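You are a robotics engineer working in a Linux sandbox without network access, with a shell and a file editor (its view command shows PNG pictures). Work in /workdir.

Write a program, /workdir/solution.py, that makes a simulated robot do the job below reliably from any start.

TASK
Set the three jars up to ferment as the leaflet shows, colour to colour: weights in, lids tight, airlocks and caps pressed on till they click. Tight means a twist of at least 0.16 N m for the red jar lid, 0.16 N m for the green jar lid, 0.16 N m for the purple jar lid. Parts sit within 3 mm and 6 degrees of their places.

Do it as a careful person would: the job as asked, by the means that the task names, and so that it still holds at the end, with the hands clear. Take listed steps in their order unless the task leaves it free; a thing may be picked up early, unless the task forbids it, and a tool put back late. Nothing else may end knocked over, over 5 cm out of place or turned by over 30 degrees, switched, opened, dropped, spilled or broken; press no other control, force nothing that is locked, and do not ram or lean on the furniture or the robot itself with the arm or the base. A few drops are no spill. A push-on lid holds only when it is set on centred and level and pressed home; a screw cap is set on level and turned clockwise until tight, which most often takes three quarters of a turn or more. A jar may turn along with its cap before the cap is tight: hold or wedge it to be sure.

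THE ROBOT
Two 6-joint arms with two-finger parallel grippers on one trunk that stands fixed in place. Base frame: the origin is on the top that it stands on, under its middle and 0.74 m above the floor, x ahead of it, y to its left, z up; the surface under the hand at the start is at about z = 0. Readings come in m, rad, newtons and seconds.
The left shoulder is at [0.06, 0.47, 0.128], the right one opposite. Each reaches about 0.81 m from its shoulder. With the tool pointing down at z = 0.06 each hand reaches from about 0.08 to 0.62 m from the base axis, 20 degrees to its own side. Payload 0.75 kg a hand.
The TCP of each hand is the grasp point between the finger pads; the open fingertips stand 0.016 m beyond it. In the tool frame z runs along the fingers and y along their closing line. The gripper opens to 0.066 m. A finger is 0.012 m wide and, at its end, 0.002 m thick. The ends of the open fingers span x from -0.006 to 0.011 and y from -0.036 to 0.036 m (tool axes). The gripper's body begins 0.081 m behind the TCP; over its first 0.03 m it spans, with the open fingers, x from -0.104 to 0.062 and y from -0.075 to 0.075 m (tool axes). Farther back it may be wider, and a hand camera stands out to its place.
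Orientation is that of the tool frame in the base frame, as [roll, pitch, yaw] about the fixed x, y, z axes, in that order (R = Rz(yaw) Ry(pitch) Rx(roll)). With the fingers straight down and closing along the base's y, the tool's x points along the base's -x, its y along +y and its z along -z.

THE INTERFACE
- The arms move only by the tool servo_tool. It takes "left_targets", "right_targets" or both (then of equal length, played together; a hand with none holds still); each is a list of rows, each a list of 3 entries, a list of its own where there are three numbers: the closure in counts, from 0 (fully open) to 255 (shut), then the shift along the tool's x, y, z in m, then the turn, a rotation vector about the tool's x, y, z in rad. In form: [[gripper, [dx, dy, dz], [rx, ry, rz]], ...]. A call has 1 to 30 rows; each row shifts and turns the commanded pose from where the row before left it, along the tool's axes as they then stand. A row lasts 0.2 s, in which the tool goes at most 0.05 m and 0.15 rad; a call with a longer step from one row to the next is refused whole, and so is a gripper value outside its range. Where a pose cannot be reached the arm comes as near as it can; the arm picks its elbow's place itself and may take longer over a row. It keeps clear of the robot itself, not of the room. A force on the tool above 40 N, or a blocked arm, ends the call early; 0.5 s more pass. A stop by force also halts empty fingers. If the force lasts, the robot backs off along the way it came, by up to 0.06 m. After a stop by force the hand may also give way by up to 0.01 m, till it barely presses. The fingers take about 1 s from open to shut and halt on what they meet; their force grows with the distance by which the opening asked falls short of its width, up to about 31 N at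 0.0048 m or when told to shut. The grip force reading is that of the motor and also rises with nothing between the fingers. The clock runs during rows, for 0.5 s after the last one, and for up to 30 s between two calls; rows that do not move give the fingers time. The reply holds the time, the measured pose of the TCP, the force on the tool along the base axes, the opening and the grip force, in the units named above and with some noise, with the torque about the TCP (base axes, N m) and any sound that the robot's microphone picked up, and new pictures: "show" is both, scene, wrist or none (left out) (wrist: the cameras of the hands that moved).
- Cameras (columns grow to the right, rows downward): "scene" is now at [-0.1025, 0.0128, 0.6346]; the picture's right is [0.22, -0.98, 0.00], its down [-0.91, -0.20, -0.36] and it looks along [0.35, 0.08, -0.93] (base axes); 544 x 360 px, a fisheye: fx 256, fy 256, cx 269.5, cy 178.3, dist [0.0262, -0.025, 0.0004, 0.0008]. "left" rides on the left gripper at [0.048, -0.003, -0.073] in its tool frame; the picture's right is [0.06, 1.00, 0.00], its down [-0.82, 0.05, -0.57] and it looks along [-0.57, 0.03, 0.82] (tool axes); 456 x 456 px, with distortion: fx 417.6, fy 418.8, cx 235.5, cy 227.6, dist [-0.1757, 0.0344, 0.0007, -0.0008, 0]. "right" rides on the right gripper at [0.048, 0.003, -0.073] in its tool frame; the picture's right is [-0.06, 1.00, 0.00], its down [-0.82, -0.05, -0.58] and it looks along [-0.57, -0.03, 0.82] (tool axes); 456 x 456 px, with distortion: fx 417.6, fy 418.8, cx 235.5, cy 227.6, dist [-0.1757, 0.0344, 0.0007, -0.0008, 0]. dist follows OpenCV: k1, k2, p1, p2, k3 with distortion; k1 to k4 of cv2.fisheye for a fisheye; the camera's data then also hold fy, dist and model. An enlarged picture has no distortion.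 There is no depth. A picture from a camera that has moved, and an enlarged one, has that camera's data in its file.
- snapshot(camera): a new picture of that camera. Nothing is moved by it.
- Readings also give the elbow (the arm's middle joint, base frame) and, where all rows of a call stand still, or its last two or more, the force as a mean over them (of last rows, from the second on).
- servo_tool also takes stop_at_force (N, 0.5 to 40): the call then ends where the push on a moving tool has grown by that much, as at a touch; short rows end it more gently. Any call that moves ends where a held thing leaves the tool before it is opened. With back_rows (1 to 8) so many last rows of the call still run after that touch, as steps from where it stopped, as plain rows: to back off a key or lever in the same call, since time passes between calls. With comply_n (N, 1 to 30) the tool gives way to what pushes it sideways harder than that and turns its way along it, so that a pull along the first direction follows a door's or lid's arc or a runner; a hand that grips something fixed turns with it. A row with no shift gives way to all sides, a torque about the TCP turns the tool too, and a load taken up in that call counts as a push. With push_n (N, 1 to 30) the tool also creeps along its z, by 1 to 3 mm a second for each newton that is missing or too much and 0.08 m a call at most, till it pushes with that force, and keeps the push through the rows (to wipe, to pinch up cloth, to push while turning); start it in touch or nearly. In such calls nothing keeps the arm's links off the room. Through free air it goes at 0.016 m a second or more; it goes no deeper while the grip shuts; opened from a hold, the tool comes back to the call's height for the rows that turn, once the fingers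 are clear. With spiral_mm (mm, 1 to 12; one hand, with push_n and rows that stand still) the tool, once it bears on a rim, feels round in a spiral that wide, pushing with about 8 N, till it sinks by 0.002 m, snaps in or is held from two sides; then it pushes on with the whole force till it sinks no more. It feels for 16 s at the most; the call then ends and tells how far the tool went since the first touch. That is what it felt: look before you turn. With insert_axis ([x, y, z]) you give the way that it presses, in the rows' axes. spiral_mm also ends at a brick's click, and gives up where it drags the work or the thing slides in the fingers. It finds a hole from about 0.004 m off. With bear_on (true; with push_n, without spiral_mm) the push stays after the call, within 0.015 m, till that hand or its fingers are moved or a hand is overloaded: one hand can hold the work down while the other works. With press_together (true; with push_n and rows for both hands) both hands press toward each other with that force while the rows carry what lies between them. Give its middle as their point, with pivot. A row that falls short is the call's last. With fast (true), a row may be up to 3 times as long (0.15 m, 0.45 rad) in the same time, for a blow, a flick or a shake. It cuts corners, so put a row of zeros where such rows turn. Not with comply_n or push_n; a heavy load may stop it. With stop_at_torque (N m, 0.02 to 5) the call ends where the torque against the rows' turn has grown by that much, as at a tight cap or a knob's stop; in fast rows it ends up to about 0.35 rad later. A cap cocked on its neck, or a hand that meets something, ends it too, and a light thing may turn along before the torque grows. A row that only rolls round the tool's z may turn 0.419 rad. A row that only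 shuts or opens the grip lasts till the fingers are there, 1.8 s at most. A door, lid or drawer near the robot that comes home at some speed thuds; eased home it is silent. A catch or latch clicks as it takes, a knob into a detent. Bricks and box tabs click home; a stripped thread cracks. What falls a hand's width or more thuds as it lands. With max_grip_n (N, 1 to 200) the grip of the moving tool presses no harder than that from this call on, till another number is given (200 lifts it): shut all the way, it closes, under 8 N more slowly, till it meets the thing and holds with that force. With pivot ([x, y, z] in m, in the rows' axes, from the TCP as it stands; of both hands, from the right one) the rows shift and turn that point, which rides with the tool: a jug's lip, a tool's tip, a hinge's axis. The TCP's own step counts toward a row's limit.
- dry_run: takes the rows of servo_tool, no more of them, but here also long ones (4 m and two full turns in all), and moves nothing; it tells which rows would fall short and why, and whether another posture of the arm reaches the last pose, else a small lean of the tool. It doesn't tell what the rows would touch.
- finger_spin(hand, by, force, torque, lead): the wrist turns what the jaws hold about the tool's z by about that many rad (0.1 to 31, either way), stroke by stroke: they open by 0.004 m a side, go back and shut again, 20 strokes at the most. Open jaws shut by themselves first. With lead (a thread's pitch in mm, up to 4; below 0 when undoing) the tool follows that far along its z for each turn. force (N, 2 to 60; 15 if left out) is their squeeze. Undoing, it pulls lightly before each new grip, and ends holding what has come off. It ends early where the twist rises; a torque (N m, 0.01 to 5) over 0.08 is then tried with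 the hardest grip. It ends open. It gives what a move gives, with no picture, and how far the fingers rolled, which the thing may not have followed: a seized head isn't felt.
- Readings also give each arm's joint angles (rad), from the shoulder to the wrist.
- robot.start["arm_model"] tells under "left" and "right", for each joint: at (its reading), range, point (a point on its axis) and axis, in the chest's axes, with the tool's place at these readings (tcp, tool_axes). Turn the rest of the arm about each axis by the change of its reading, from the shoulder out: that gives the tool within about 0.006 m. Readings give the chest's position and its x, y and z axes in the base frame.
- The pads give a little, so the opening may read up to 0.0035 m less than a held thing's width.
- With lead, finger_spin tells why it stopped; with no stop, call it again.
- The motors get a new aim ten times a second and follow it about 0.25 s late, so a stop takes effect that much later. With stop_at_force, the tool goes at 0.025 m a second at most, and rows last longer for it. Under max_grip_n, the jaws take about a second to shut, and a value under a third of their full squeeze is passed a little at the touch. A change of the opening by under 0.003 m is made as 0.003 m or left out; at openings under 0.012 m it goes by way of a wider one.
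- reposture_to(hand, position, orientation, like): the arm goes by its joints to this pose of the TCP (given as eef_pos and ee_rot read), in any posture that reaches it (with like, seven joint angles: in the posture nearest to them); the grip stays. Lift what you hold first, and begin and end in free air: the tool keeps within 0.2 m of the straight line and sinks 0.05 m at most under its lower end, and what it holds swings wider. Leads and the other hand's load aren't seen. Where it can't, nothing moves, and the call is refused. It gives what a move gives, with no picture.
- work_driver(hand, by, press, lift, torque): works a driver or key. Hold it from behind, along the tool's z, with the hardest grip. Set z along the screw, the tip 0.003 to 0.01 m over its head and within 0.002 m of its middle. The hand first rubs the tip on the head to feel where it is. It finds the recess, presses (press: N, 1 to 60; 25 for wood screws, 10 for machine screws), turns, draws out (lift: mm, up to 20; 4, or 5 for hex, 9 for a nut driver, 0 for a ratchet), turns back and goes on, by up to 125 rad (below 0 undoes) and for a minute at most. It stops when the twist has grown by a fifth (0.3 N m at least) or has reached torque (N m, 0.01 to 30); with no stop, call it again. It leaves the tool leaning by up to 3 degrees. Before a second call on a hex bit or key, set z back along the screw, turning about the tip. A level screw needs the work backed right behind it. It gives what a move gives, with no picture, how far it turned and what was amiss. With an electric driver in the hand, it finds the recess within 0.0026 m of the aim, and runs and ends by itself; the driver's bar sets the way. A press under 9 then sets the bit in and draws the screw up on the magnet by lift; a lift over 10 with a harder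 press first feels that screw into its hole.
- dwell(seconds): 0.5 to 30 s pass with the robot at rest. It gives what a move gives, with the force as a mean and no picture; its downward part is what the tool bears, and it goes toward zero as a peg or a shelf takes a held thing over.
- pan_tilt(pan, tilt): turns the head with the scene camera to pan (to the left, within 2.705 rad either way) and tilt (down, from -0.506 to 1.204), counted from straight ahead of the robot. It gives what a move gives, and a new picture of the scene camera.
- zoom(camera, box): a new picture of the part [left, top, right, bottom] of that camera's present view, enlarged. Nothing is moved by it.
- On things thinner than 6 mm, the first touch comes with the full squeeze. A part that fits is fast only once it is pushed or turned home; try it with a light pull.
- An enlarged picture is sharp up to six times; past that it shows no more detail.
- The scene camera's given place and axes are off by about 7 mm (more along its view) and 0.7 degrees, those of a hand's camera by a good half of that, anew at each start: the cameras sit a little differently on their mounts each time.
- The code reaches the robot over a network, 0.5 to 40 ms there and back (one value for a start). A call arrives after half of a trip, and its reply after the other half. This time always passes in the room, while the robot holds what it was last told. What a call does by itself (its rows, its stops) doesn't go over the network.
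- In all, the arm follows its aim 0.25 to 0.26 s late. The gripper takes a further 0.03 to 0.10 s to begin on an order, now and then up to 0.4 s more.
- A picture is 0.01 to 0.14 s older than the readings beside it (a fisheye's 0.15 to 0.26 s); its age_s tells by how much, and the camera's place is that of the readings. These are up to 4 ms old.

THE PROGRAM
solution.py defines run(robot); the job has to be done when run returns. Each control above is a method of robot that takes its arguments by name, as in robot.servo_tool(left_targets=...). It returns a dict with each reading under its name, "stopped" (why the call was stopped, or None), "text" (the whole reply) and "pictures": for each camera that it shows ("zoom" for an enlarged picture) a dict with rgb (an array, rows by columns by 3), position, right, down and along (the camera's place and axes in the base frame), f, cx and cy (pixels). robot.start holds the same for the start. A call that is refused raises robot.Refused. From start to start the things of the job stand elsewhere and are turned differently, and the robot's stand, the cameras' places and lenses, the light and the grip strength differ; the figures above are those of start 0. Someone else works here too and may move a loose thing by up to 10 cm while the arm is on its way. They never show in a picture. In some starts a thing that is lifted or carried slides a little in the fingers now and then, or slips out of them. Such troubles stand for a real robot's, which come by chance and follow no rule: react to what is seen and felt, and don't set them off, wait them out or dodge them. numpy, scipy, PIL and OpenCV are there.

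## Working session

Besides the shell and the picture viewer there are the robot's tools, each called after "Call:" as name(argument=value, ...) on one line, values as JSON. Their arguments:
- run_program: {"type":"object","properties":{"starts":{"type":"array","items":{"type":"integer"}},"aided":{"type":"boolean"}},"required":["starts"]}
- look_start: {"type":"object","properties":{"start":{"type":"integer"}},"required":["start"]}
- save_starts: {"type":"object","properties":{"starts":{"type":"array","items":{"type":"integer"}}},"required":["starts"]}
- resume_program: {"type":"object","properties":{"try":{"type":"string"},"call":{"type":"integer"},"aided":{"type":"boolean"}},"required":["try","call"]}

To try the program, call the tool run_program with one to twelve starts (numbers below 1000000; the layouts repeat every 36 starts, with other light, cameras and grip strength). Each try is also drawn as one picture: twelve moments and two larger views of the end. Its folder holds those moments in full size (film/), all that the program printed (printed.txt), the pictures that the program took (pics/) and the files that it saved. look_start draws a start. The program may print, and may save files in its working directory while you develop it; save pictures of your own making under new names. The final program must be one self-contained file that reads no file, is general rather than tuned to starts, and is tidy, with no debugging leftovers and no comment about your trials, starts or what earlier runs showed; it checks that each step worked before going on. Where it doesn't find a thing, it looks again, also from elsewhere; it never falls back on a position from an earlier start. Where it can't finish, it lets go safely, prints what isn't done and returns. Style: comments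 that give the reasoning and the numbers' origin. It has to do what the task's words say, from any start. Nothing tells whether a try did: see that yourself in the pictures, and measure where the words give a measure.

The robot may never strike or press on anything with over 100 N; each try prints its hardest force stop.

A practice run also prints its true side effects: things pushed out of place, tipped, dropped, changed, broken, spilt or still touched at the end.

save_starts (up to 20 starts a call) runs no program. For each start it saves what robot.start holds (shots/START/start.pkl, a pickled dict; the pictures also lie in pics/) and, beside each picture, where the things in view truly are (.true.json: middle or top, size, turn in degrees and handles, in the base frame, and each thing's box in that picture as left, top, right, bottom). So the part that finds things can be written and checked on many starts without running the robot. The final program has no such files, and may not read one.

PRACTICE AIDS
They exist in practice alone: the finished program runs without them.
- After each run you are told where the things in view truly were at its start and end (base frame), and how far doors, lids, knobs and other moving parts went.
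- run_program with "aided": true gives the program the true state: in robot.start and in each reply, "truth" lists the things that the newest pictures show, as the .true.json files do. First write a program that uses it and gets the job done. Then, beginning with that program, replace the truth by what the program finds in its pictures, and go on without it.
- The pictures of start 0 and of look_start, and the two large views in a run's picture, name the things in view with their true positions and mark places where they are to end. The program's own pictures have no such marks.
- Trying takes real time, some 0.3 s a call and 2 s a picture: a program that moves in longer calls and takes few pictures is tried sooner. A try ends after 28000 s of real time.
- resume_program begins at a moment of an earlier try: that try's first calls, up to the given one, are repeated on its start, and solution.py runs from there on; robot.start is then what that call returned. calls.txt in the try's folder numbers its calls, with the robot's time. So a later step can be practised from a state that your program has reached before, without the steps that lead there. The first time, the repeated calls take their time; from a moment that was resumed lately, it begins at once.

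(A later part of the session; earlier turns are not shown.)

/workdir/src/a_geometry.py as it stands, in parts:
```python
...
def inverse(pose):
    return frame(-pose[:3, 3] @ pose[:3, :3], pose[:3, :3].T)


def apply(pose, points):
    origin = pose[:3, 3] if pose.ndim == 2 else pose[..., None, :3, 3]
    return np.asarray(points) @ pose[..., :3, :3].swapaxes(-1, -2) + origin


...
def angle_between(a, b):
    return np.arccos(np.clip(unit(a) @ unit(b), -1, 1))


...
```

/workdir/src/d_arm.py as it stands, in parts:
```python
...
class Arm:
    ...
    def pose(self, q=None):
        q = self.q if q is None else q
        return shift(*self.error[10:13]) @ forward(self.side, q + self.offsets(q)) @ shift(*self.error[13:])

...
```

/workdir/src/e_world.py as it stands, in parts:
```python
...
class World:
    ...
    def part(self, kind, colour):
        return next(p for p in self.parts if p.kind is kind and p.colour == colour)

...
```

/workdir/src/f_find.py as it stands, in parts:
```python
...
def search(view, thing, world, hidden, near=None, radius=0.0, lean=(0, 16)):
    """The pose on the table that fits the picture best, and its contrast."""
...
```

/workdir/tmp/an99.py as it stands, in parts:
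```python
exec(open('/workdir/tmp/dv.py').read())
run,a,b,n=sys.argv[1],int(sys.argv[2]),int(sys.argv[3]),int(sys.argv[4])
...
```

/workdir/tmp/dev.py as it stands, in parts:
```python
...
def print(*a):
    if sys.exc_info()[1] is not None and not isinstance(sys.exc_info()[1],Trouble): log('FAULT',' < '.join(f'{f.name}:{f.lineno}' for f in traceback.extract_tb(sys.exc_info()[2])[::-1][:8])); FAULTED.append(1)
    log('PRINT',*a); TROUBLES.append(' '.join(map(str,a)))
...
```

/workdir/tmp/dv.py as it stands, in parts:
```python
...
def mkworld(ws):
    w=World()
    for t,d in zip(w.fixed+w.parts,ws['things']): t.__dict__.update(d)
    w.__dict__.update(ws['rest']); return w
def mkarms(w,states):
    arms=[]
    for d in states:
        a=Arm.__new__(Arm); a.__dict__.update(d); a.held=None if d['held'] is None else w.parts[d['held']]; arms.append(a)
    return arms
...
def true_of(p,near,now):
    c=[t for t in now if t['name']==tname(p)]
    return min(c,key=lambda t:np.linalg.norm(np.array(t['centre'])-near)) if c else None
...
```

```bash
cd /workdir; cat src/h_plan.py src/e_world.py; cat tmp/dv.py
```

```text
# ------------------------------------------------------------------- plans

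# One way to take a part: the arm, the part's pose in the tool's frame, the width
# that is gripped, the fingers' opening before that, and how risky it all is.
Hold = namedtuple('Hold', 'arm in_hand width opening cost')
# For a kind of part: the straight way down into its place and the way back on which
# the fingers clear it (m), its mass (kg), the holds for fitting it and those for merely moving it.
Grip = namedtuple('Grip', 'rise back mass fitting moving')


def holds(width, margin, pad, heights, tilts, cost=0.0, dip=0, asides=(0,)):
    """Holds in mm and degrees, the first ones best. The point pad of the tool's x-z
    plane lies on the part's axis at one of the heights, or one of the asides off it, the
    tool leans off that axis by one of the tilts, and the fingers open by margin more than
    the width. A leaning fingertip dips by its half width, which low holds make up for."""
    found = []
    for (i, height), (k, tilt), aside in itertools.product(enumerate(heights), enumerate(tilts), asides):
        tool = (shift(z=(height + dip * abs(np.sin(tilt * DEG))) * MM) @ turn_y(np.pi - tilt * DEG)
                @ shift(-pad[0] * MM, aside * MM, -pad[1] * MM))
        found.append(Hold(None, inverse(tool), width * MM, (width + margin) * MM, cost + 0.25 * i + 0.1 * k))
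    return found


LEANS = (0, 12, -12, 24, -24, 36, -36, 48, -48)
SIDEWAYS = (-90, 90, -75, 75, -105, 105, -60, 60, -120, 120)
GRIPS = {
    JAR: Grip(0.038, 0.06, 0.25, holds(56, 10, (2.5, 0), (70,), (0, 12, -12, 24, 36, 48, -24, -36, -48)), []),
    WEIGHT: Grip(0.028, 0.024, 0.03, holds(14, 14, (3, 10.5), (17.5,), LEANS[:3], dip=5),
                 holds(14, 14, (3, 10.5), (17.5,), LEANS[3:], 0.3, 5)),
    LID: Grip(0.018, 0.022, 0.01, holds(55, 11, (0, 10), (8.5,), LEANS[:1]), holds(55, 11, (0, 10), (8.5,), LEANS[1:], 0.1, 5)),
    # An airlock lies on its side and has to end upright, so it is taken aslant; with a
    # negative tilt the camera sees past it to the lid. Where it lies hard by something,
    # it is first taken out with less opening, by its slim collar or, last, with one
    # finger so near that it may graze the airlock and roll it aside.
    AIRLOCK: Grip(0.016, 0.04, 0.02,
                  holds(31.6, 13, (3, 6), (50, 62), (-45, -52, -38, -60)) + holds(31.6, 13, (3, 6), (50,), (45, 55, 0, 20), 0.9),
                  holds(31.6, 13, (3, 6), (50,), SIDEWAYS[:6]) + holds(31.6, 9, (3, 9), (50, 42, 62, 72), SIDEWAYS, 0.4)
                  + holds(15, 11, (3, 11), (13,), SIDEWAYS, 1.0)
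                  + holds(31.6, 8, (3, 11), (72,), SIDEWAYS[:6], 2.2, asides=(-3.5, 3.5))
                  + holds(15, 9, (3, 12), (14,), SIDEWAYS, 2.2, asides=(-3, 3))),
    CAP: Grip(0.018, 0.02, 0.005, holds(37.8, 13, (3, 12), (6.5,), LEANS, dip=5), [])}
# How high each part's origin lies over that of the one that carries it.
SEATS = {JAR: 10 * MM, WEIGHT: 84 * MM, LID: 97 * MM, AIRLOCK: 12 * MM, CAP: 71.5 * MM}
CARRIERS = {WEIGHT: JAR, LID: JAR, AIRLOCK: LID, CAP: AIRLOCK}
# How far a part is lifted off the table before it is looked at.
LIFT = 0.012


def seat(world, part):
    """The pose in which a part is to end."""
    if part.kind is JAR:
        return world.rack.pose @ shift(0, POCKET_Y[part.colour], SEATS[JAR])
    carrier = world.part(CARRIERS[part.kind], part.colour)
    return (carrier.pose if carrier.done else seat(world, carrier)) @ shift(z=SEATS[part.kind])


def on_seat(world, part, pose):
    return pose is not None and np.linalg.norm((pose - seat(world, part))[:3, 3]) < 0.01


def stack(world, part):
    """The part and what stands in the rack under its seat."""
    return [p for p in world.parts if p is part or (p.done and p.colour == part.colour)]


def gap_round(world, part):
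    return world.distance(apply(part.pose, part.kind.skin), [part]).min()


def strain(q):
    """Grows as the elbow or the wrist straightens and as the rolls near their ends. With
    the elbow under about 0.55 rad, the joints' friction alone can read as an overload."""
    return (3 * np.exp((0.55 - q[..., 2]) / 0.2) + np.exp((JOINT_LOW[4] - q[..., 4]) / 0.25)
            + 0.3 * (q[..., 3] / 1.2) ** 2 + 0.4 * (q[..., 5] / 2.9) ** 4)


def look_offset(kind, in_hand):
    """From the gripping pose back to one where the camera has the whole part in
    view: it sees from 6 to 64 degrees off the fingers' direction."""
    back = 0.09 if kind is JAR else 0.055
    x, _, z = apply(in_hand, kind.middle) - CAMERA[:3, 3]
    return shift(max(x + (z + back) * np.tan(24 * DEG), 0), 0, -back)


def stances(world, part, pose, ways, placing, leeway=0):
    """The tool's poses for some holds of one arm while the part has this pose, turned about
    its axis in steps, and what each costs. The hand must also be able to rise from there
    and to draw back along its fingers. Touching something costs much, but is not ruled out,
    since the soft arm slides past. A move that is under way has more leeway (1)."""
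    arm, grip, seated = ways[0].arm, GRIPS[part.kind], on_seat(world, part, pose)
    turns = turn_z(np.arange(0, 360, 90 if part.kind is JAR else 10) * DEG)
    tools = pose @ turns @ np.array([inverse(way.in_hand) for way in ways])[:, None]
    lasts = np.array([shift(z=-grip.back / 2) if placing else look_offset(part.kind, way.in_hand) for way in ways])
    stages = [tools, shift(z=grip.rise if seated else LIFT) @ tools, tools @ shift(z=-grip.back), tools @ lasts[:, None]]
    joints = arm.reach(np.stack(stages, 2), leeway * SLACK / 2)
    openings = np.array([[way.opening] * len(turns) for way in ways])
    able = (np.ptp(joints, axis=2).max(-1) < 1) & (tools[..., 2, 2] < -0.35)
    over = fingers(tools[able], openings[able])[..., 2].min(1) - min(apply(pose, part.kind.skin)[:, 2].min(), 0)
    able[able] = fair = over > (1 - 4 * leeway) * MM
    skip = stack(world, part) if seated else [part]
    room = world.clearance(arm, joints[able].reshape(-1, 6), np.repeat(openings[able], 4), skip=skip, table=0.05)
    room, costs = room.reshape(-1, 4).min(1), np.full(able.shape, np.inf)
    costs[able] = (np.where(room > -(2 + 2.5 * leeway) * MM, 5 * np.exp(-room / 0.005), np.inf) + np.exp(-over[fair] / 0.0015)
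                   + strain(joints[able]).max(1) + 2 * np.abs(tools[able][:, 2, 1]))
    return tools, costs, joints[:, :, 0]


def stance(world, part, pose, hold, placing, near=None):
    """The best of them for one hold, if need be near to some joint angles."""
    tools, costs, joints = (rows[0] for rows in stances(world, part, pose, [hold], placing, 1))
    if costs.min() == np.inf:
        raise Trouble(f'the {part} needs another hold')
    return tools[np.argmin(costs if near is None else costs + np.abs(np.nan_to_num(joints) - near).max(1))]


def all_holds(arms, part, fitting):
    """What has failed before costs more."""
    grip = GRIPS[part.kind]
    return [hold._replace(arm=arm, cost=hold.cost + sum(0.3 + (old.in_hand is hold.in_hand) for old in part.tried if old.arm is arm))
            for arm in arms for hold in grip.fitting + ([] if fitting else grip.moving)]


def passing(world, part, pose, ways, placing):
    """Those of the holds that work at this pose too, with that cost added, cheapest first."""
    found = []
    for side in SHOULDER:
        own = [way for way in ways if way.arm.side == side]
        costs = stances(world, part, pose, own, placing)[1].min(1) if own else []
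        found += [way._replace(cost=way.cost + cost) for way, cost in zip(own, costs) if cost < np.inf]
    return sorted(found, key=lambda way: way.cost)


def cheapest(ways):
    return ways[0].cost if ways else np.inf


def later(world, part):
    """The world as it will be when the part's turn has come."""
    future = copy.copy(world)
    future.parts = [p if p is part else copy.copy(p) for p in world.parts]
    for other in future.parts:
        if other.turn < part.turn and not other.done:
            other.pose, other.done = seat(future, other), True
    return future


def free_places(world, part, near, legs):
    """Roomy places on the table, the best first: near to a point, within easy reach
    for each leg of the way, and in the head's sight. Gives the part's poses at each."""
    spots, rack = grid(np.arange(0.1, 0.52, 0.02), np.arange(-0.5, 0.51, 0.02), [0.01]), world.rack.pose[:3, 3]
    room = np.minimum(world.distance(spots, [part]), later(world, part).distance(spots + 0.08 * EZ, [part]))
    room -= {AIRLOCK: 0.03, JAR: 0.025, LID: 0.015}.get(part.kind, 0.005)
    hidden = (spots[:, 0] > rack[0]) & (np.abs(spots[:, 1] - rack[1]) < 0.22)
    merit = 5 * np.minimum(room, 0.05) - np.linalg.norm(spots - near, axis=1) - 0.15 * hidden
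    for ways in legs:
        far = np.array([np.linalg.norm((spots - SHOULDER[way.arm.side])[:, :2], axis=1) for way in ways])
        merit -= (3 * np.maximum(np.abs(far - 0.38) - 0.12, 0) + [[0.1 * way.cost] for way in ways]).min(0)
    merit[room < 0.022] = -np.inf
    while merit.max() > -np.inf:
        spot = spots[merit.argmax()] * [1, 1, 0]
        merit[np.linalg.norm(spots - spot, axis=1) < 0.04] = -np.inf
        toward = np.arctan2(*(SHOULDER[legs[-1][0].arm.side] - spot)[1::-1])
        if part.kind is AIRLOCK:
            yield [frame(spot) @ lying(toward + angle * DEG) for angle in (0, 35, -35, 70, -70, 120, -120, 180)]
        else:
            yield [frame(spot) @ turn_z(toward + angle * DEG) for angle in ((0, 30, 60) if part.kind is JAR else (0,))]


def detour(world, part, takers, fitters):
    """The best place to which one of the takers can bring the part, and from which one of the
    fitters can fit it when its turn comes. Returns the cost of both legs, the first hold and the pose."""
    takers, fitters = ([way for way in ways[:20] if way.cost < ways[0].cost + 3] for ways in (takers, fitters))
    future, best = later(world, part), (np.inf, None, None)
    for count, poses in enumerate(itertools.islice(free_places(world, part, part.middle, (takers, fitters)), 30)):
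        for pose in poses:
            second = cheapest(passing(future, part, pose, fitters, False))
            if second + cheapest(takers) < best[0]:
                first = passing(world, part, pose, takers, True)
                if cheapest(first) + second < best[0]:
                    best = cheapest(first) + second, first[0], pose
        if best[0] < cheapest(takers) + cheapest(fitters) + 1 + 0.4 * count:
            break
    return best


def plan(world, arms, part, must_move=False):
    """How to get a part to its seat when its turn comes: the cost, the hold and, if a
    detour by the table is the safer way, the pose to which it is brought first."""
    future = later(world, part)
    fitters = passing(future, part, seat(world, part), all_holds(arms, part, True), True)
    direct = [] if must_move else passing(future, part, part.pose, fitters, False)
    best = (cheapest(direct), direct and direct[0], None)
    # A detour costs something by itself, and more each time.
    extra = 1 + 2 * part.detours
    if best[0] > cheapest(fitters) + extra + 1.5:
        takers = passing(world, part, part.pose, all_holds(arms, part, False), False)
        if best[0] > cheapest(takers) + cheapest(fitters) + extra + 0.5:
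            cost, hold, pose = detour(world, part, takers, fitters)
            best = min(best, (cost + extra, hold, pose), key=lambda choice: choice[0])
    return best


# --------------------------------------------------------------- the things
# Sizes in mm. A part's frame is the one in which it ends: z up, origin under its middle.

COLOURS = ('red', 'green', 'purple')
RACK_BODY = Box((-43.7, -150, 0), (43.7, 150, 38))
POCKET_Y = {'red': 0.105, 'green': 0.0, 'purple': -0.105}
LEAFLET_LEAN = 28 * DEG


class Kind:
    """solids: what must not be bumped into. look: the piece that shows in its
    colour. spot: a point that is sure to show in that colour."""

    def __init__(self, name, solids, look=None, spot=(0, 0, 0)):
        self.name, self.solids, self.look, self.spot = name, solids, look or solids[0], np.array(spot) * MM
        self.skin = np.vstack([solid.skin() for solid in solids])
        self.middle = (self.skin.min(0) + self.skin.max(0)) / 2
        self.extent = np.linalg.norm(self.skin - self.middle, axis=1).max()

    def edges(self, eye):
        rows = self.look.edges(eye)
        if self is AIRLOCK:
            # The cone hides the bell, and has no colour itself when seen through the body.
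            body = AIRLOCK_BODY.edges(eye)
            behind = np.vstack([AIRLOCK_BELL.edges(eye), faint(body[body[:, 9] > 0]), AIRLOCK_RINGS,
                                FILL_LINE[FILL_LINE[:, 6:9] @ eye > 0]])
            rows = np.vstack([rows[~AIRLOCK_BODY.hides(rows[:, :3], eye)],
                              behind[~self.look.hides(behind[:, :3] + 0.5 * MM * EZ, eye)]])
        if self is JAR:
            rows = np.vstack([rows, faint(JAR_BODY.edges(eye)), JAR_RIM])
        return rows


RACK = Kind('rack', [RACK_BODY, Box((-13, -176, 0), (13, 176, 7))], spot=(-37, 0, 38))
BLOCK = Kind('block', [Box((-29, -97, 0), (29, 97, 22))], spot=(0, 35, 22))
LEAFLET = Kind('leaflet', [Box((-3, -212, 0), (90, 212, 300))])
# Of a jar, the vegetables show in colour; the glass has only faint edges.
JAR_BODY = Box((-28, -28, 0), (28, 28, 85.5), 6.4)
JAR_RIM = ring(22.4, 109.7)
JAR = Kind('jar', [JAR_BODY, Lathe((24, 85), (24, 110))], Box((-25.2, -25.2, 5), (25.2, 25.2, 83), 5.2), (0, 0, 35))
WEIGHT = Kind('weight', [Lathe((17, 0), (19, 2), (19, 8), (17, 10), (7, 10), (7, 22), (5.6, 24))], spot=(0, 0, 14))
LID = Kind('lid', [Lathe((27.6, 0), (27.4, 15), (10, 15), (10, 20))], spot=(-20, 0, 15))
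# An airlock shows its stem, collar, neck and cone, and a bell inside its clear body.
AIRLOCK_STEM = Lathe((2, 0), (4, 2.5), (4, 9), (8.6, 9), (8.6, 14), (6.1, 14), (6.1, 26.3), (13.8, 33.4))
AIRLOCK_BODY = Lathe((13.8, 33.6), (15.8, 35.5), (15.8, 58), (15.8, 79.4), (14.5, 80.7))
AIRLOCK_BELL = Lathe((9.1, 39.2), (9.1, 65.4), (6.7, 67.9))
AIRLOCK_RINGS, FILL_LINE = np.vstack([ring(13.8, 33.4)[::2], ring(14.5, 80.7)[::2]]), ring(15.9, 53.25 + np.arange(40) % 2)
AIRLOCK = Kind('airlock', [AIRLOCK_STEM, AIRLOCK_BODY], spot=(0, 0, 17))
CAP = Kind('cap', [Lathe((18.9, 0), (18.9, 10.5), (15.9, 14))], spot=(0, 0, 14))
# In the leaflet's order.
KINDS = (JAR, WEIGHT, LID, AIRLOCK, CAP)
# Within a step the far place goes first, as seen from the side on which such parts mostly lie, so
# that little has to pass over a finished one. The middle airlock needs room at its sides.
TURNS = [(kind, COLOURS[i]) for kind, order in zip(KINDS, ((2, 1, 0), (2, 1, 0), (0, 1, 2), (1, 0, 2), (0, 1, 2))) for i in order]
# The robot's own standing parts: the head's leaning pole and the arms' feet, the latter
# with the margin inside which the robot holds its hands back, but for the fingertips.
POLE = Kind('pole', [Lathe((45, 0), (45, 30), (35, 30), (35, 700))])
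FOOT = Kind('foot', [Lathe((108, 0), (122, 55), (122, 85), (84, 92), (84, 172))])


class Thing:
    def __init__(self, kind, colour=None, pose=None):
        self.kind, self.colour, self.pose = kind, colour, pose
        # fast: felt or heard to be home. done: also seen there.
        self.fast, self.done, self.score = False, False, 1.0
        # Where it was last seen on the table, and where a bit of its colour showed.
        self.home, self.glimpse = None, None
        # The holds that have been tried, how often it was moved aside and, for a lid, how far it is screwed on.
        self.tried, self.detours, self.turned = [], 0, 0.0
        self.turn = TURNS.index((kind, colour)) if (kind, colour) in TURNS else None
        self.channel = {JAR: {'green': 'pickles', 'purple': 'beets'}.get(colour, colour), WEIGHT: 'glass'}.get(kind, colour)

    def __str__(self):
        return f'weight for the {self.colour} jar' if self.kind is WEIGHT else f'{self.colour} {self.kind.name}'

    @property
    def middle(self):
        return apply(self.pose, self.kind.middle)


def finger_points():
    """Points on a finger in the tool's axes, y counted from the pad. It widens from its tip."""
    z = np.r_[np.arange(16, -25, -5), -34, -45, -56, -68]
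    back, front = np.interp(-z, [-16, 35, 70], [-4, -21, -26]), np.interp(-z, [-16, 20, 70], [10, 17, 22])
    inner, outer = np.interp(-z, [0, 35], [0, 4]), np.interp(-z, [-16, 20, 80], [2.5, 18.5, 42])
    return np.vstack([np.c_[x, y, z] for x in (back, (back + front) / 2, front) for y in (inner, outer)]) * MM


FINGER = finger_points()
# The gripper's body: the fingers' rail, the camera, the bracket opposite to it, the motor.
HAND_BODY = np.vstack([box.skin(0.02) for box in (
    Box((-28, -75, -112), (28, 75, -81)), Box((28, -20, -105), (63, 20, -62)),
    Box((-104, -23, -135), (-28, 23, -81)), Box((-35, -40, -175), (35, 40, -112)))])


def fingers(tools, opening):
    """Points on both fingers for each of the tool's poses."""
    finger = FINGER + np.reshape(opening, (-1, 1, 1)) / 2 * EY
    return apply(tools, np.concatenate([finger, finger * [1, -1, 1]], 1))


class World:
    def __init__(self):
        self.rack, self.block, self.leaflet = Thing(RACK, 'rack'), Thing(BLOCK, 'wood'), Thing(LEAFLET)
        self.table = np.array([(-0.03, -0.66), (0.7, 0.66)])
        self.parts = [Thing(kind, colour) for kind in KINDS for colour in COLOURS]
        self.feet = {side: Thing(FOOT, pose=shift(*shoulder[:2])) for side, shoulder in SHOULDER.items()}
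        self.fixed = [self.rack, self.block, self.leaflet, Thing(POLE, pose=turn_y(-9 * DEG)), *self.feet.values()]

    def part(self, kind, colour):
        return next(p for p in self.parts if p.kind is kind and p.colour == colour)

    def distance(self, points, skip=(), limit=0.09):
        """From each point to the nearest thing (the table aside), up to the limit."""
        result = np.full(points.shape[:-1], limit)
        for thing in self.fixed + self.parts:
            if thing.pose is not None and thing not in skip:
                offset = points - thing.middle
                near = np.einsum('...i,...i', offset, offset) < (thing.kind.extent + limit) ** 2
                local = apply(inverse(thing.pose), points[near])
                result[near] = np.min([result[near], *(solid.distance(local) for solid in thing.kind.solids)], 0)
        return result

    def clearance(self, arm, joints, opening, carried=None, skip=(), table=0.0):
        """The least room (up to 0.045 m) round the arm, its hand and the points that it
        carries, for each set of joint angles. Fingers and load count the table as
        lying that much lower, since they have to work right on it."""
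        joints = np.array(joints)
        tools, pivots = arm.pose(joints), chain(arm.side, joints)[1] + arm.error[10:13]
        forearm = np.linspace(pivots[:, 2], pivots[:, 3] + 0.02 * tools[:, :3, 2], 10, axis=1)
        clouds = [(fingers(tools, opening), 0, table), (apply(tools, HAND_BODY), 3 * MM, 0), (forearm, 0.042, 0)]
        if carried is not None:
            clouds.append((apply(tools, carried), 0, table))
        return np.min([np.minimum(self.distance(points, skip, 0.045 + radius), points[..., 2] + lower).min(1) - radius
                       for points, radius, lower in clouds], 0)
import pickle,json,glob,sys,time,re
for _f in sorted(glob.glob('/workdir/src/[a-y]_*.py')): exec(compile(open(_f).read(),_f,'exec'))
np.set_printoptions(precision=2,suppress=True,linewidth=200)
def truths(s):
    seen={}
    for c in ['scene','left','right']:
        for t in json.load(open(f'/workdir/shots/{s%36}/pics/000_{c}.true.json'))['things']:
            seen[(t['name'],tuple(t['centre']))]=t
    return list(seen.values())
def img8(v,gain=200): return np.clip(v.rgb*gain,0,255).astype(np.uint8)[...,::-1].copy()
def draw(v,sets,scale=1,crop=None,gain=200,tag=''):
    im=img8(v,gain); o=np.zeros(2)
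    if crop is not None:
        c=np.maximum(np.array(crop,int),0); im=im[c[1]:c[3],c[0]:c[2]]; o=c[:2]
    im=cv2.resize(im,None,fx=scale,fy=scale,interpolation=cv2.INTER_CUBIC if scale>1 else cv2.INTER_AREA)
    for uv,col in sets:
        for p in uv:
            if np.all(np.abs(p)<5000): cv2.circle(im,tuple(np.round(((p-o+0.5)*scale-0.5)*4).astype(int)),4,col,-1,cv2.LINE_AA,2)
    cv2.putText(im,tag,(3,14),0,0.5,(255,0,0))
    return im
def dots(v,kind,pose): return v.project(placed(kind.edges(apply(inverse(pose),v.eye)),pose)[:,:3])
def montage(ims,cols,name='/workdir/tmp/g.png',w=None):
    if w: ims=[cv2.resize(i,(w,int(i.shape[0]*w/i.shape[1])),interpolation=cv2.INTER_AREA) for i in ims]
    H=max(i.shape[0] for i in ims);W=max(i.shape[1] for i in ims)
    ims=[cv2.copyMakeBorder(i,0,H-i.shape[0],0,W-i.shape[1],0) for i in ims]
    cols=min(cols,len(ims))
    while len(ims)%cols: ims.append(ims[0]*0)
    cv2.imwrite(name,np.vstack([np.hstack(ims[r:r+cols]) for r in range(0,len(ims),cols)]))
def load_map(s):
    log=pickle.load(open(f'/workdir/runs/012_start{s}/log.pkl','rb'))
    return table_map([t['pictures']['zoom'] for t in log['tiles']]),log
SS=(2,8,14,18,20,23,24,26,28,34)
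def mkview(d):
    v=View.__new__(View); v.__dict__.update(d); v.channels={}
    if d['hidden'].dtype==np.uint8 and d['hidden'].ndim<2 or d['hidden'].shape[-1]==1:
        v.hidden=cv2.imdecode(d['hidden'],0).astype(np.float32)
        v.rgb=balanced(cv2.imdecode(d['raw'],1).astype(np.float32)) if d['rgb'] is None else cv2.imdecode(d['rgb'],1).astype(np.float32)/160
    else: v.rgb=v.rgb.astype(np.float32); v.hidden=v.hidden.astype(np.float32)
    return v
KIND={k.name:k for k in (*KINDS,RACK,BLOCK)}
def mkworld(ws):
    w=World()
    for t,d in zip(w.fixed+w.parts,ws['things']): t.__dict__.update(d)
    w.__dict__.update(ws['rest']); return w
def mkarms(w,states):
    arms=[]
    for d in states:
        a=Arm.__new__(Arm); a.__dict__.update(d); a.held=None if d['held'] is None else w.parts[d['held']]; arms.append(a)
    return arms
class Shot:
    def __init__(s,run,n=None):
        s.fn=run if n is None else f'/workdir/runs/{run.replace("_","_start")}/s{n:03d}.pkl'; d=pickle.load(open(s.fn,'rb')); s.__dict__.update(d)
        s.name=re.sub(r'.*runs/(\d+)_start(\d+)/s0*(\d+).pkl',r'\1_\2/\3',s.fn)
        s.view=mkview(d['view']); s.world=mkworld(d['world']); s.arms=mkarms(s.world,d['arms']); s.sets=[(KIND[k],p) for k,p in d['sets']]
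        if 'side' in d: s.arm=s.arms[list(SHOULDER).index(d['side'])]
def shots(runs,pat):
    for r in runs.split():
        for d in sorted(glob.glob(f'/workdir/runs/{r.replace("_","_start") if "_" in r else r+"_*"}')):
            for l in open(d+'/log.txt'):
                m=re.search(r' s(\d+)\s*$',l)
                if m and re.search(pat,l): yield Shot(f'{d}/s{int(m[1]):03d}.pkl')
NAMES={(JAR,'red'):'jar of peppers',(JAR,'green'):'jar of pickles',(JAR,'purple'):'jar of beets'}
def tname(p): return NAMES.get((p.kind,p.colour)) or {WEIGHT:'glass weight',LID:p.colour+' jar lid',AIRLOCK:p.colour+' airlock',CAP:p.colour+' airlock cap'}[p.kind]
def true_of(p,near,now):
    c=[t for t in now if t['name']==tname(p)]
    return min(c,key=lambda t:np.linalg.norm(np.array(t['centre'])-near)) if c else None
from PIL import Image
def true_frame(rack):
    """maps true coordinates into the program's frame"""
    x,y=rack[:2,3]; return rack@inverse(shift(0.3 if x<0.32 else 0.35,round(y/0.05)*0.05))
def cal_views(run,side,n=12):
    d=f'/workdir/runs/{run.replace("_","_start")}'; S=int(run.split('_')[1]); st=pickle.load(open(sorted(glob.glob(d+'/state_*.pkl'),key=lambda f:int(f.split('_')[-1][:-4]))[0],'rb'))
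    w=mkworld(st['world']); arm=mkarms(w,st['arms'])[list(SHOULDER).index(side)]
    def pic(fn):
        p=json.load(open(fn)); p['rgb']=np.array(Image.open(fn[:-4]+'png').convert('RGB')); return p
    gm=[s.view.given_mount for s in [Shot(f) for f in glob.glob('/workdir/runs/030_start13/s03[0-4].pkl')+glob.glob('/workdir/runs/030_start13/s027.pkl')] if hasattr(s.view,'given_mount') and np.sign(s.view.given_mount[1,3])==(1 if side=='right' else -1)][0]
    views=[]
    for i,fn in enumerate(sorted(glob.glob(f'{d}/pics/*_{side}.json'),key=lambda f:int(f.split('/')[-1].split('_')[0]))[1:n+1]):
        v=View(pic(fn)); v.given_mount=gm; v.q=backward(side,v.pose@inverse(gm)); v.opening=(0.066,0.04,0.055,0.025)[i%4]; views.append(v)
    return w,arm,views
```

```bash
cd /workdir; cat src/f_find.py
```

```text
# ---------------------------------------------------------- finding things

# The step in each channel at which an outline counts as fully there.
CONTRAST = {'red': 0.15, 'green': 0.15, 'purple': 0.15, 'pickles': 0.09, 'beets': 0.045, 'glass': 0.05,
            'wood': 0.12, 'rack': 0.2}
# The contrast at which a thing counts as seen. Lids and caps can pass for each
# other and for an airlock's stem, so at first they are taken only with more.
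SEEN, SURE = 0.42, {LID: 0.3, CAP: 0.35}
# The shifts by which a known place may be off in the head's pictures.
NEARBY = grid(*[np.linspace(-3, 3, 7) * MM] * 2, [0])


def outline(view, kind, pose):
    edges = kind.edges(apply(inverse(pose), view.eye))
    return placed(edges[edges[:, 9] > 0], pose)


def misfits(matches):
    return np.concatenate([((view.project(points) - found) * normals).sum(1) for view, points, found, normals in matches])


def contrast(view, thing, pose, shifts, hidden):
    """For each shift of the pose: how much of the outline has the thing's
    colour just inside it and not just outside, from 0 to 1."""
    edges = outline(view, thing.kind, pose)
    edges = edges[::len(edges) // 100 + 1]
    pixels, normals = across(view, edges)
    # The rack is sought before the camera's height is corrected, so its size may be off by some per cent.
    gap = normals * (10 if thing.kind is RACK else 2.2) * MM * view.focal[0] / ((pose[:3, 3] - view.eye) @ view.pose[:3, 2])
    pixels = view.project(edges[:, :3] + shifts[:, None])
    channel, full, weights = view.channel(thing.channel), CONTRAST[thing.channel], None
    if thing.kind is AIRLOCK:
        # The bell is pale behind the clear body, and counts less.
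        bell = apply(inverse(pose), edges[:, :3])[:, 2] > 36 * MM
        full, weights = np.where(bell, 0.3 * full, full), np.where(bell, 0.6, 1)
    inner, outer = sample(channel, pixels - gap), sample(channel, pixels + gap)
    step = np.clip((np.minimum(inner, 2.5 * full) - np.maximum(outer, -0.5 * full)) / full, -0.3, 1)
    return np.average(np.where(view.shows(pixels) & (sample(hidden, pixels - gap) < 0.5), step, 0.2), 1, weights)


def lying(heading, pitch=0.0, height=16 * MM):
    """An airlock on its side, the axis at its middle so high, its open end raised by pitch."""
    return shift(z=height) @ turn_z(heading) @ turn_y(np.pi / 2 - pitch) @ shift(z=-AIRLOCK.middle[2])


def attitudes(kind, lean):
    """The ways in which a thing may rest on the table."""
    if kind is AIRLOCK:
        return [lying(heading * DEG, lean[0] * DEG, lean[1] * MM) for heading in range(0, 360, 10)]
    turns = {JAR: range(0, 90, 10), BLOCK: range(0, 180, 4), RACK: [0]}.get(kind, [0])
    return [turn_z(angle * DEG) for angle in turns]


def highest(candidates):
    return max(candidates, key=lambda c: c[1], default=(None, 0.0))


def search(view, thing, world, hidden, near=None, radius=0.0, lean=(0, 16)):
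    """The pose on the table that fits the picture best, and its contrast."""
    kind, poses = thing.kind, attitudes(thing.kind, lean)
    low, high = world.table if near is None else np.clip([near[:2] - radius, near[:2] + radius], *world.table)
    pitch = 4 * MM if kind in (JAR, BLOCK, RACK) else 2.5 * MM
    spots = grid(np.arange(low[0], high[0], pitch), np.arange(low[1], high[1], pitch), [apply(poses[0], kind.spot)[2]])
    pixels = view.project(spots)
    # A jar's neck pales its contents in a ring, so three heights are tried.
    probes = spots[:, None] + EZ * np.array([-0.025, 0, 0.04] if kind is JAR else [0])[:, None]
    coloured = sample(view.channel(thing.channel), view.project(probes)).max(1) > 0.5 * CONTRAST[thing.channel]
    covered = hidden.copy()
    if world.leaflet.pose is not None:
        blank(view, covered, world.leaflet)
    spots = spots[coloured & view.shows(pixels) & (sample(covered, pixels) < 0.5)]
    if kind is not RACK:
        spots = spots[world.distance(spots, [world.block, *world.feet.values(), *world.parts]) > 3 * MM]
    cells = np.unique(np.round(spots[:, :2] / 0.07) @ [1, 1000], return_inverse=True)[1]

    def best(pose, shifts):
        scores = contrast(view, thing, pose, shifts, hidden)
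        return frame(shifts[scores.argmax()]) @ pose, scores.max()

    def polished(pose):
        steps = np.linspace(-0.75, 0.75, 7) * pitch
        turns = [0] if len(poses) == 1 else np.linspace(-6, 6, 5) * DEG
        middle = pose @ shift(*kind.spot)
        return highest(best(nudged(middle, np.r_[0, 0, 0, 0, 0, turn]) @ shift(*-kind.spot), grid(steps, steps, [0]))
                       for turn in turns)
    coarse = [highest(best(frame(group.mean(0) - apply(attitude, kind.spot)) @ attitude, group - group.mean(0))
                      for attitude in poses) for group in (spots[cells == cell] for cell in np.unique(cells))]
    return highest(polished(pose) for pose, _ in sorted(coarse, key=lambda c: -c[1])[:3])


# How far from a guess an edge is sought, in mm, round by round.
COARSE, FINE = (3, 2, 2, 1.2, 0.8, 0.6), (0.9, 0.7, 0.5, 0.4)


def refine(views, thing, pose, spread, world=None, reaches=COARSE):
    """Fits the pose to the edges in the views, by steps about the thing's middle
    of about the given spread. Returns the pose and the share of the outline in
    view that then lies on an edge. Edges are first taken in the thing's colour,
    which ignores shadows, and last in all colours, which is sharper."""
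    kind = thing.kind
    middle, back, step = pose @ shift(*kind.middle), shift(*-kind.middle), np.zeros(6)
    for reach in np.array(reaches) * MM:
        pose, matches, count = nudged(middle, step) @ back, [], 0
        fine = reach < 1 * MM
        for view in views:
            edges = kind.edges(apply(inverse(pose), view.eye))
            edges = edges if fine else edges[edges[:, 9] > 0]
            points = apply(pose, edges[:, :3])
            seen = view.shows(view.project(points))
            if world is not None:
                sight = points[:, None] + unit(view.eye - points)[:, None] * np.arange(4, 130, 5)[:, None] * MM
                seen &= world.distance(sight, [thing]).min(1) > 0
            if not seen.any():
                continue
            edges = edges[seen]
            pixels = max(reach * view.focal[0] / ((middle[:3, 3] - view.eye) @ view.pose[:3, 2]), 1.5)
            found, normals, steps = match_edges(view, placed(edges, pose), round(2 * pixels) / 2, None if fine else thing.channel)
            good = steps > (0.035 if fine else 0.15 * CONTRAST[thing.channel])
            matches.append((view, edges[good, :3], found[good], normals[good], edges[good, 9] > 0))
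            count += edges[:, 9].sum()
        if sum(len(m[1]) for m in matches) < 12:
            return pose, 0.0

        def residuals(x):
            moved = nudged(middle, x) @ back
            return misfits([(m[0], apply(moved, m[1]), m[2], m[3]) for m in matches])
        step = solve(residuals, step, spread, max(pixels / 3, 0.6), 3)
    close = np.abs(residuals(step)) < 1
    return nudged(middle, step) @ back, (close & np.concatenate([m[4] for m in matches])).sum() / max(count, 25)


def support(view, kind, pose, steps, gap):
    """For each small step (shift, turn about the thing's middle) from the pose: the
    share of the thing's edges that lie within gap pixels of a step of colour."""
    edges = placed(kind.edges(apply(inverse(pose), view.eye)), pose)
    edges = edges[view.shows(view.project(edges[:, :3]))]
    if len(edges) < 12:
        return np.zeros(len(steps))
    edges, middle = edges[::len(edges) // 120 + 1], apply(pose, kind.middle)
    turns = Rotation.from_rotvec(steps[:, 3:]).as_matrix()
    pixels = view.project((edges[:, :3] - middle) @ turns.transpose(0, 2, 1) + middle + steps[:, None, :3])
    gap = gap * across(view, edges)[1]
    step = np.linalg.norm(sample(view.rgb, pixels + gap) - sample(view.rgb, pixels - gap), axis=-1)
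    return np.where(view.shows(pixels), step / (step + 0.05), 0.4).mean(1)


def resting(kind, height=1.5 * MM):
    """How far a thing on the table may be off a first guess, for refine()."""
    return np.array([5 * MM, 5 * MM, height, 0.15 * DEG, 0.15 * DEG, (6 if kind in (JAR, AIRLOCK, BLOCK, RACK) else 0.01) * DEG])


def blank(view, hidden, thing):
    """Marks the pixels that a known thing covers, so that nothing else is made of them."""
    for solid in thing.kind.solids:
        points = apply(thing.pose, solid.skin())
        pixels = view.project(points[unit(points - view.eye) @ view.pose[:3, 2] > 0.3])
        if len(pixels):
            hull = cv2.convexHull(np.round(pixels).astype(np.int32))
            cv2.fillConvexPoly(hidden, hull, 1)
            cv2.polylines(hidden, [hull], True, 1, 5)


def find_table(view, world):
    """Draws the table's bounds in to where the map stops being white."""
    x, y = np.arange(0.2, 0.75, 0.004), np.arange(-0.72, 0.72, 0.004)
    rgb = sample(view.rgb, view.project(grid(x, y, [0]))).reshape(len(x), len(y), 3)
    white = (rgb.min(2) > 0.6) & (np.ptp(rgb, axis=2) < 0.15)
    off = y[(white[x < 0.6].mean(0) < 0.3) & (np.abs(y) > 0.45)]
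    beyond = x[(white[:, np.abs(y) < 0.5].mean(1) < 0.5) & (x > 0.55)]
    world.table[:, 1] = off[off < 0].max(initial=-0.7) + 0.01, off[off > 0].min(initial=0.7) - 0.01
    world.table[1, 0] = beyond.min(initial=0.72) - 0.01


def find_leaflet(view):
    """By its print. The marks are in mm, to the left of its middle and up the sheet: the digits, caps,
    lids and racks of its lower pictures, and as many points of blank paper between them."""
    inked = [(192, 127), (93, 127), (64, 130), (37, 130), (11, 130), (180, 39), (130, 30), (80, 39), (30, 30),
             (-20, 58), (-48, 53), (-76, 48), (-21, 82), (-48, 77), (-75, 72), (-122, 65), (-150, 65), (-178, 65)]
    paper = [(-150, 35), (-150, 100), (-120, 95), (-185, 95), (-180, 35), (-115, 35), (-50, 122), (-20, 125), (-80, 120),
             (-25, 28), (-65, 20), (180, 15), (80, 15), (105, 85), (5, 82), (-97, 88), (150, 110), (45, 110)]
    points = apply(turn_y(LEAFLET_LEAN), np.pad(inked + paper, ((0, 0), (1, 0))) * MM)
    dark = cv2.GaussianBlur(np.minimum(view.channel('dark'), 0.4), (0, 0), 4)
    places, signs = grid(np.arange(0.36, 0.7, 0.005), np.arange(-0.35, 0.35, 0.005), [0]), np.repeat([1, -1], len(inked))

    def best(turn):
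        scores = sample(dark, view.project(places[:, None] + apply(turn, points))) @ signs
        return frame(places[scores.argmax()]) @ turn @ turn_y(LEAFLET_LEAN), scores.max()
    return highest(map(best, turn_z(np.arange(-30, 31, 1.5) * DEG)))[0]


class Head:
    """The scene camera, turned so that it sees the whole table."""

    def __init__(self, robot, pan, tilt):
        self.robot, self.correction = robot, np.zeros(6)
        self.wide = View(robot.pan_tilt(pan=pan, tilt=tilt)['pictures']['scene'])

    def zoom(self, centre, side):
        corner = np.clip(centre - side / 2, 0, self.wide.size - side)
        return self.robot.zoom(camera='scene', box=[int(k) for k in (*corner, *(corner + side))])['pictures']['zoom']

    def map(self):
        corners = self.wide.project(grid([0, 0.3, 0.64], [-0.62, 0, 0.62], [0, 0.1]))
        low, high = corners.min(0), corners.max(0)
        side = ((high - low) / [4, 2]).max() + 6
        centres = grid(*[np.linspace(a + side / 2, b - side / 2, n) for a, b, n in zip(low, high, (4, 2))])
        view = table_map([self.zoom(centre, side) for centre in centres])
        view.pose = nudged(view.pose, self.correction)
        return view

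    def find_rack(self, view, world):
        """The rack fixes the frame of all later work. It is level and on the
        table, which also corrects the height and lean of this camera. Returns whether it shows."""
        rack, given = world.rack, view.pose
        rack.pose, score = search(view, rack, world, view.hidden, np.array([0.3, 0]), 0.25)
        if score < 0.5:
            return False
        start, x = rack.pose, np.zeros(6)

        def residuals(x):
            self.correction = np.r_[0, 0, x[3:], 0]
            view.pose, rack.pose = nudged(given, self.correction), nudged(start, np.r_[x[:2], 0, 0, 0, x[2]])
            return misfits([(view, apply(rack.pose, local), found, normals)])
        for reach in (20, 12, 8, 5, 3, 2, 2):
            _, points, found, normals = match_rack(view, rack, reach)
            local = apply(inverse(rack.pose), points)
            x = solve(residuals, x, np.array([0.03, 0.03, 3 * DEG, 0.012, 0.7 * DEG, 0.7 * DEG]), max(reach / 4, 0.4))
            misfit = np.median(np.abs(residuals(x)))
        return misfit < 1


def match_rack(view, rack, reach):
    """A side of the rack that is seen at a glancing angle mirrors the table, so its foot is left out."""
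    eye = apply(inverse(rack.pose), view.eye)
    edges = RACK.edges(eye)
    facing = (unit(eye - edges[:, :3]) * unit(edges[:, 6:9] * [1, 1, 0])).sum(1)
    edges = placed(edges[((edges[:, 2] > 37 * MM) | (facing > 0.3)) & ((edges[:, 9] > 0) | (reach <= 2))], rack.pose)
    found, normals, steps = match_edges(view, edges, reach, 'rack' if reach > 2 else None)
    return view, edges[steps > 0.06, :3], found[steps > 0.06], normals[steps > 0.06]


def in_block(view, thing, world, hidden):
    """An airlock may still stand in one of the block's three holes, on its collar."""
    shifts = (grid([0], [-0.07, 0, 0.07], [0])[:, None] + NEARBY).reshape(-1, 3) @ world.block.pose[:3, :3].T
    pose = world.block.pose @ shift(z=13 * MM)
    scores = contrast(view, thing, pose, shifts, hidden)
    return frame(shifts[scores.argmax()]) @ pose, scores.max()


def survey(view, world, things):
    """Finds the things in a map of the table, the surest kinds first. One that
    does not show keeps the place where it was last seen."""
    hidden = view.hidden.copy()
    for thing in [world.rack, *world.parts]:
        if thing.pose is not None and thing not in things:
            blank(view, hidden, thing)
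    found = {}

    def take(thing, pose, score):
        found[thing], thing.pose = score, pose
        if thing.kind is not BLOCK:
            blank(view, hidden, thing)
    things = sorted(things, key=lambda t: (BLOCK, JAR, LID, CAP, AIRLOCK, WEIGHT).index(t.kind))
    for thing in (t for t in things if t.pose is not None):
        score = contrast(view, thing, thing.pose, NEARBY, hidden).max()
        if score > max(SEEN, thing.score - 0.15):
            take(thing, thing.pose, score)
    for sure in (True, False):
        for thing in (t for t in things if t not in found):
            pose, score = search(view, thing, world, hidden)
            if thing.kind is AIRLOCK and world.block.pose is not None:
                # A standing airlock looks much like a lying one, but seldom by chance just over a hole.
                standing = in_block(view, thing, world, hidden)
                pose, score = standing if standing[1] > max(score - 0.1, SEEN) else (pose, score)
            if score <= SEEN + sure * SURE.get(thing.kind, 0):
                thing.glimpse = pose
                continue
            # A half hidden thing fits in wrong ways too, so near its known place only a clear fit counts.
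            if thing.pose is None or score > 0.65 or np.linalg.norm(apply(pose, thing.kind.middle) - thing.middle) > 0.04:
                take(thing, refine([view], thing, pose, resting(thing.kind, 0.1 * MM))[0], score)
                thing.score, thing.tried = score, []
            else:
                take(thing, thing.pose, score)
    return found
```

```bash
cd /workdir; ls runs | sed 's/_start.*//' | uniq -c | tail -14; cat > tmp/an100.py <<'E'
# true slides in the hand between consecutive hold pictures
exec(open('/workdir/tmp/dv.py').read())
rows=[]
for run in sys.argv[1].split():
  for d in sorted(glob.glob(f'/workdir/runs/{run}_*')):
    prev=None
    for l in open(d+'/log.txt'):
        if ' pick ' in l: prev=None
        m=re.search(r'hold (\w+) (\w+) w=.* s(\d+)\s*$',l)
        if not m or 'LOST' in l: continue
        try: D=pickle.load(open(f'{d}/s{int(m[3]):03d}.pkl','rb'))
        except Exception: continue
        a=D['arms'][list(SHOULDER).index(D['side'])]; w=mkworld(D['world']); arm=mkarms(w,[a])[0]; part=arm.held
        est=apply(arm.pose()@arm.in_hand,part.kind.middle); t=true_of(part,est,D['view']['truth'])
        if t is None: continue
        T=arm.pose(); c=apply(inverse(T),t['centre']); e=apply(arm.in_hand,part.kind.middle)
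        if prev is not None and np.linalg.norm(c-prev)>0.0045:
            print(d[-11:],m[3],m[2],'true slide tool',(c-prev)/MM,'world',T[:3,:3]@(c-prev)/MM,'est err',(c-e)/MM,'tilt true',t['tilt'],'est %.0f'%(angle_between((T@arm.in_hand)[:3,2],EZ)/DEG))
        prev=c
E
python tmp/an100.py "034 035 036 037" 2>&1 | cut -c1-190
```

```text
      1 026
      1 027
      1 028
      1 029
      6 030
      8 031
     10 032
      1 033
      2 034
     10 035
     10 036
     10 037
      1 038
      1 039
Traceback (most recent call last):
  File "/workdir/tmp/an100.py", line 7, in <module>
    for l in open(d+'/log.txt'):
             ~~~~^^^^^^^^^^^^^^
FileNotFoundError: [Errno 2] No such file or directory: '/workdir/runs/034_start2/log.txt'
```

```bash
cd /workdir; python tmp/an100.py "031 032 035 036 037" 2>&1 | cut -c1-190
```

```text
/031_start1 71 airlock true slide tool [-2.51  3.54  2.89] world [4.53 2.48 0.66] est err [ 0.42 -0.06  2.87] tilt true 23 est 15
031_start13 77 airlock true slide tool [ 2.3  -3.97 -0.01] world [ 0.7  -4.15  1.81] est err [-0.18 -0.12  3.63] tilt true 2 est 0
032_start17 86 cap true slide tool [-1.45  3.03  3.31] world [-1.01  4.23 -1.84] est err [ 0.46  1.03 -0.34] tilt true 0 est 0
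032_start24 11 jar true slide tool [-0.7   3.78  3.46] world [ 3.75 -0.72 -3.48] est err [-1.51  0.94 -1.32] tilt true 0 est 0
032_start24 129 cap true slide tool [ 0.7  -6.92  4.26] world [-3.67 -6.   -4.12] est err [-0.54 -2.64  2.01] tilt true 1 est 1
032_start26 9 jar true slide tool [ 2.28 -0.64  4.39] world [-0.67  1.37 -4.75] est err [ 0.26  0.56 -1.73] tilt true 1 est 0
032_start26 14 jar true slide tool [ 1.65  0.81 12.52] world [  0.69   1.82 -12.51] est err [-0.66  1.59 -0.2 ] tilt true 1 est 1
/032_start7 57 airlock true slide tool [ 6.25  2.29 -2.43] world [ 2.78 -1.04  6.44] est err [ 0.17 -1.4  -0.6 ] tilt true 0 est 1
/032_start7 63 airlock true slide tool [-4.4  -0.97  0.42] world [ 4.31 -1.14  0.79] est err [-2.94 -3.27 -0.79] tilt true 90 est 90
/032_start7 67 airlock true slide tool [2.06 0.76 8.43] world [-6.92 -4.69 -2.45] est err [ 1.61 -0.01  2.2 ] tilt true 4 est 4
/032_start7 76 airlock true slide tool [10.8   1.78  6.24] world [10.92 -6.04  1.71] est err [1.14 0.15 0.03] tilt true 11 est 12
/035_start0 75 airlock true slide tool [ 4.65 -1.07  2.67] world [4.35 2.6  2.06] est err [ 1.28 -0.85  2.94] tilt true 1 est 1
/035_start0 86 airlock true slide tool [ 1.01 -2.14  4.1 ] world [ 2.49  3.86 -1.15] est err [ 1.09 -0.99  2.63] tilt true 2 est 1
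/035_start0 97 airlock true slide tool [ 4.   -3.31  1.55] world [3.98 3.23 1.74] est err [ 2.8  -1.95  0.9 ] tilt true 1 est 1
/035_start0 112 cap true slide tool [-1.17 -2.77  4.86] world [ 3.48 -0.17 -4.53] est err [ 0.31 -2.35 -0.34] tilt true 2 est 1
/035_start3 9 jar true slide tool [0.94 3.34 3.46] world [ 3.33 -0.53 -3.56] est err [2.32 2.35 1.18] tilt true 1 est 0
/035_start4 100 cap true slide tool [-2.44 -1.69  4.64] world [ 3.53  2.73 -3.23] est err [ 0.59 -0.95  0.12] tilt true 1 est 0
/035_start6 81 airlock true slide tool [12.72  0.36  8.71] world [-4.74 13.96  4.53] est err [-0.03 -0.17  0.37] tilt true 2 est 3
036_start19 114 airlock true slide tool [ 0.75  4.62 -1.46] world [3.99 2.42 1.52] est err [-0.22 -3.12  1.94] tilt true 1 est 1
036_start19 121 cap true slide tool [-2.31  0.42 -6.29] world [ 0.87 -0.49  6.63] est err [ 2.06 -0.79 -0.22] tilt true 3 est 2
037_start20 21 jar true slide tool [ 1.94 -0.68  6.25] world [ 0.64 -0.64 -6.51] est err [ 0.95 -0.28  0.2 ] tilt true 1 est 2
037_start20 84 airlock true slide tool [3.79 1.08 3.05] world [ 4.53 -1.06  1.8 ] est err [ 0.66  0.52 -0.19] tilt true 9 est 9
037_start30 16 jar true slide tool [0.03 1.69 5.74] world [ 1.71  0.06 -5.73] est err [ 1.34  1.68 -0.08] tilt true 1 est 1
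037_start30 39 lid true slide tool [-1.32  1.1   4.16] world [ 1.66 -0.3  -4.17] est err [0.1  1.34 0.36] tilt true 1 est 1
037_start30 45 lid true slide tool [-1.82  1.98  5.14] world [ 2.61 -0.6  -5.15] est err [0.58 2.45 0.12] tilt true 1 est 1
037_start32 77 airlock true slide tool [4.7  0.18 6.33] world [-6.13 -4.96 -0.19] est err [2.19 0.36 1.27] tilt true 9 est 8
037_start33 5 jar true slide tool [ 6.56 -0.45 16.43] world [ -0.51   2.89 -17.45] est err [10.12 -0.6  15.39] tilt true 6 est 17
```

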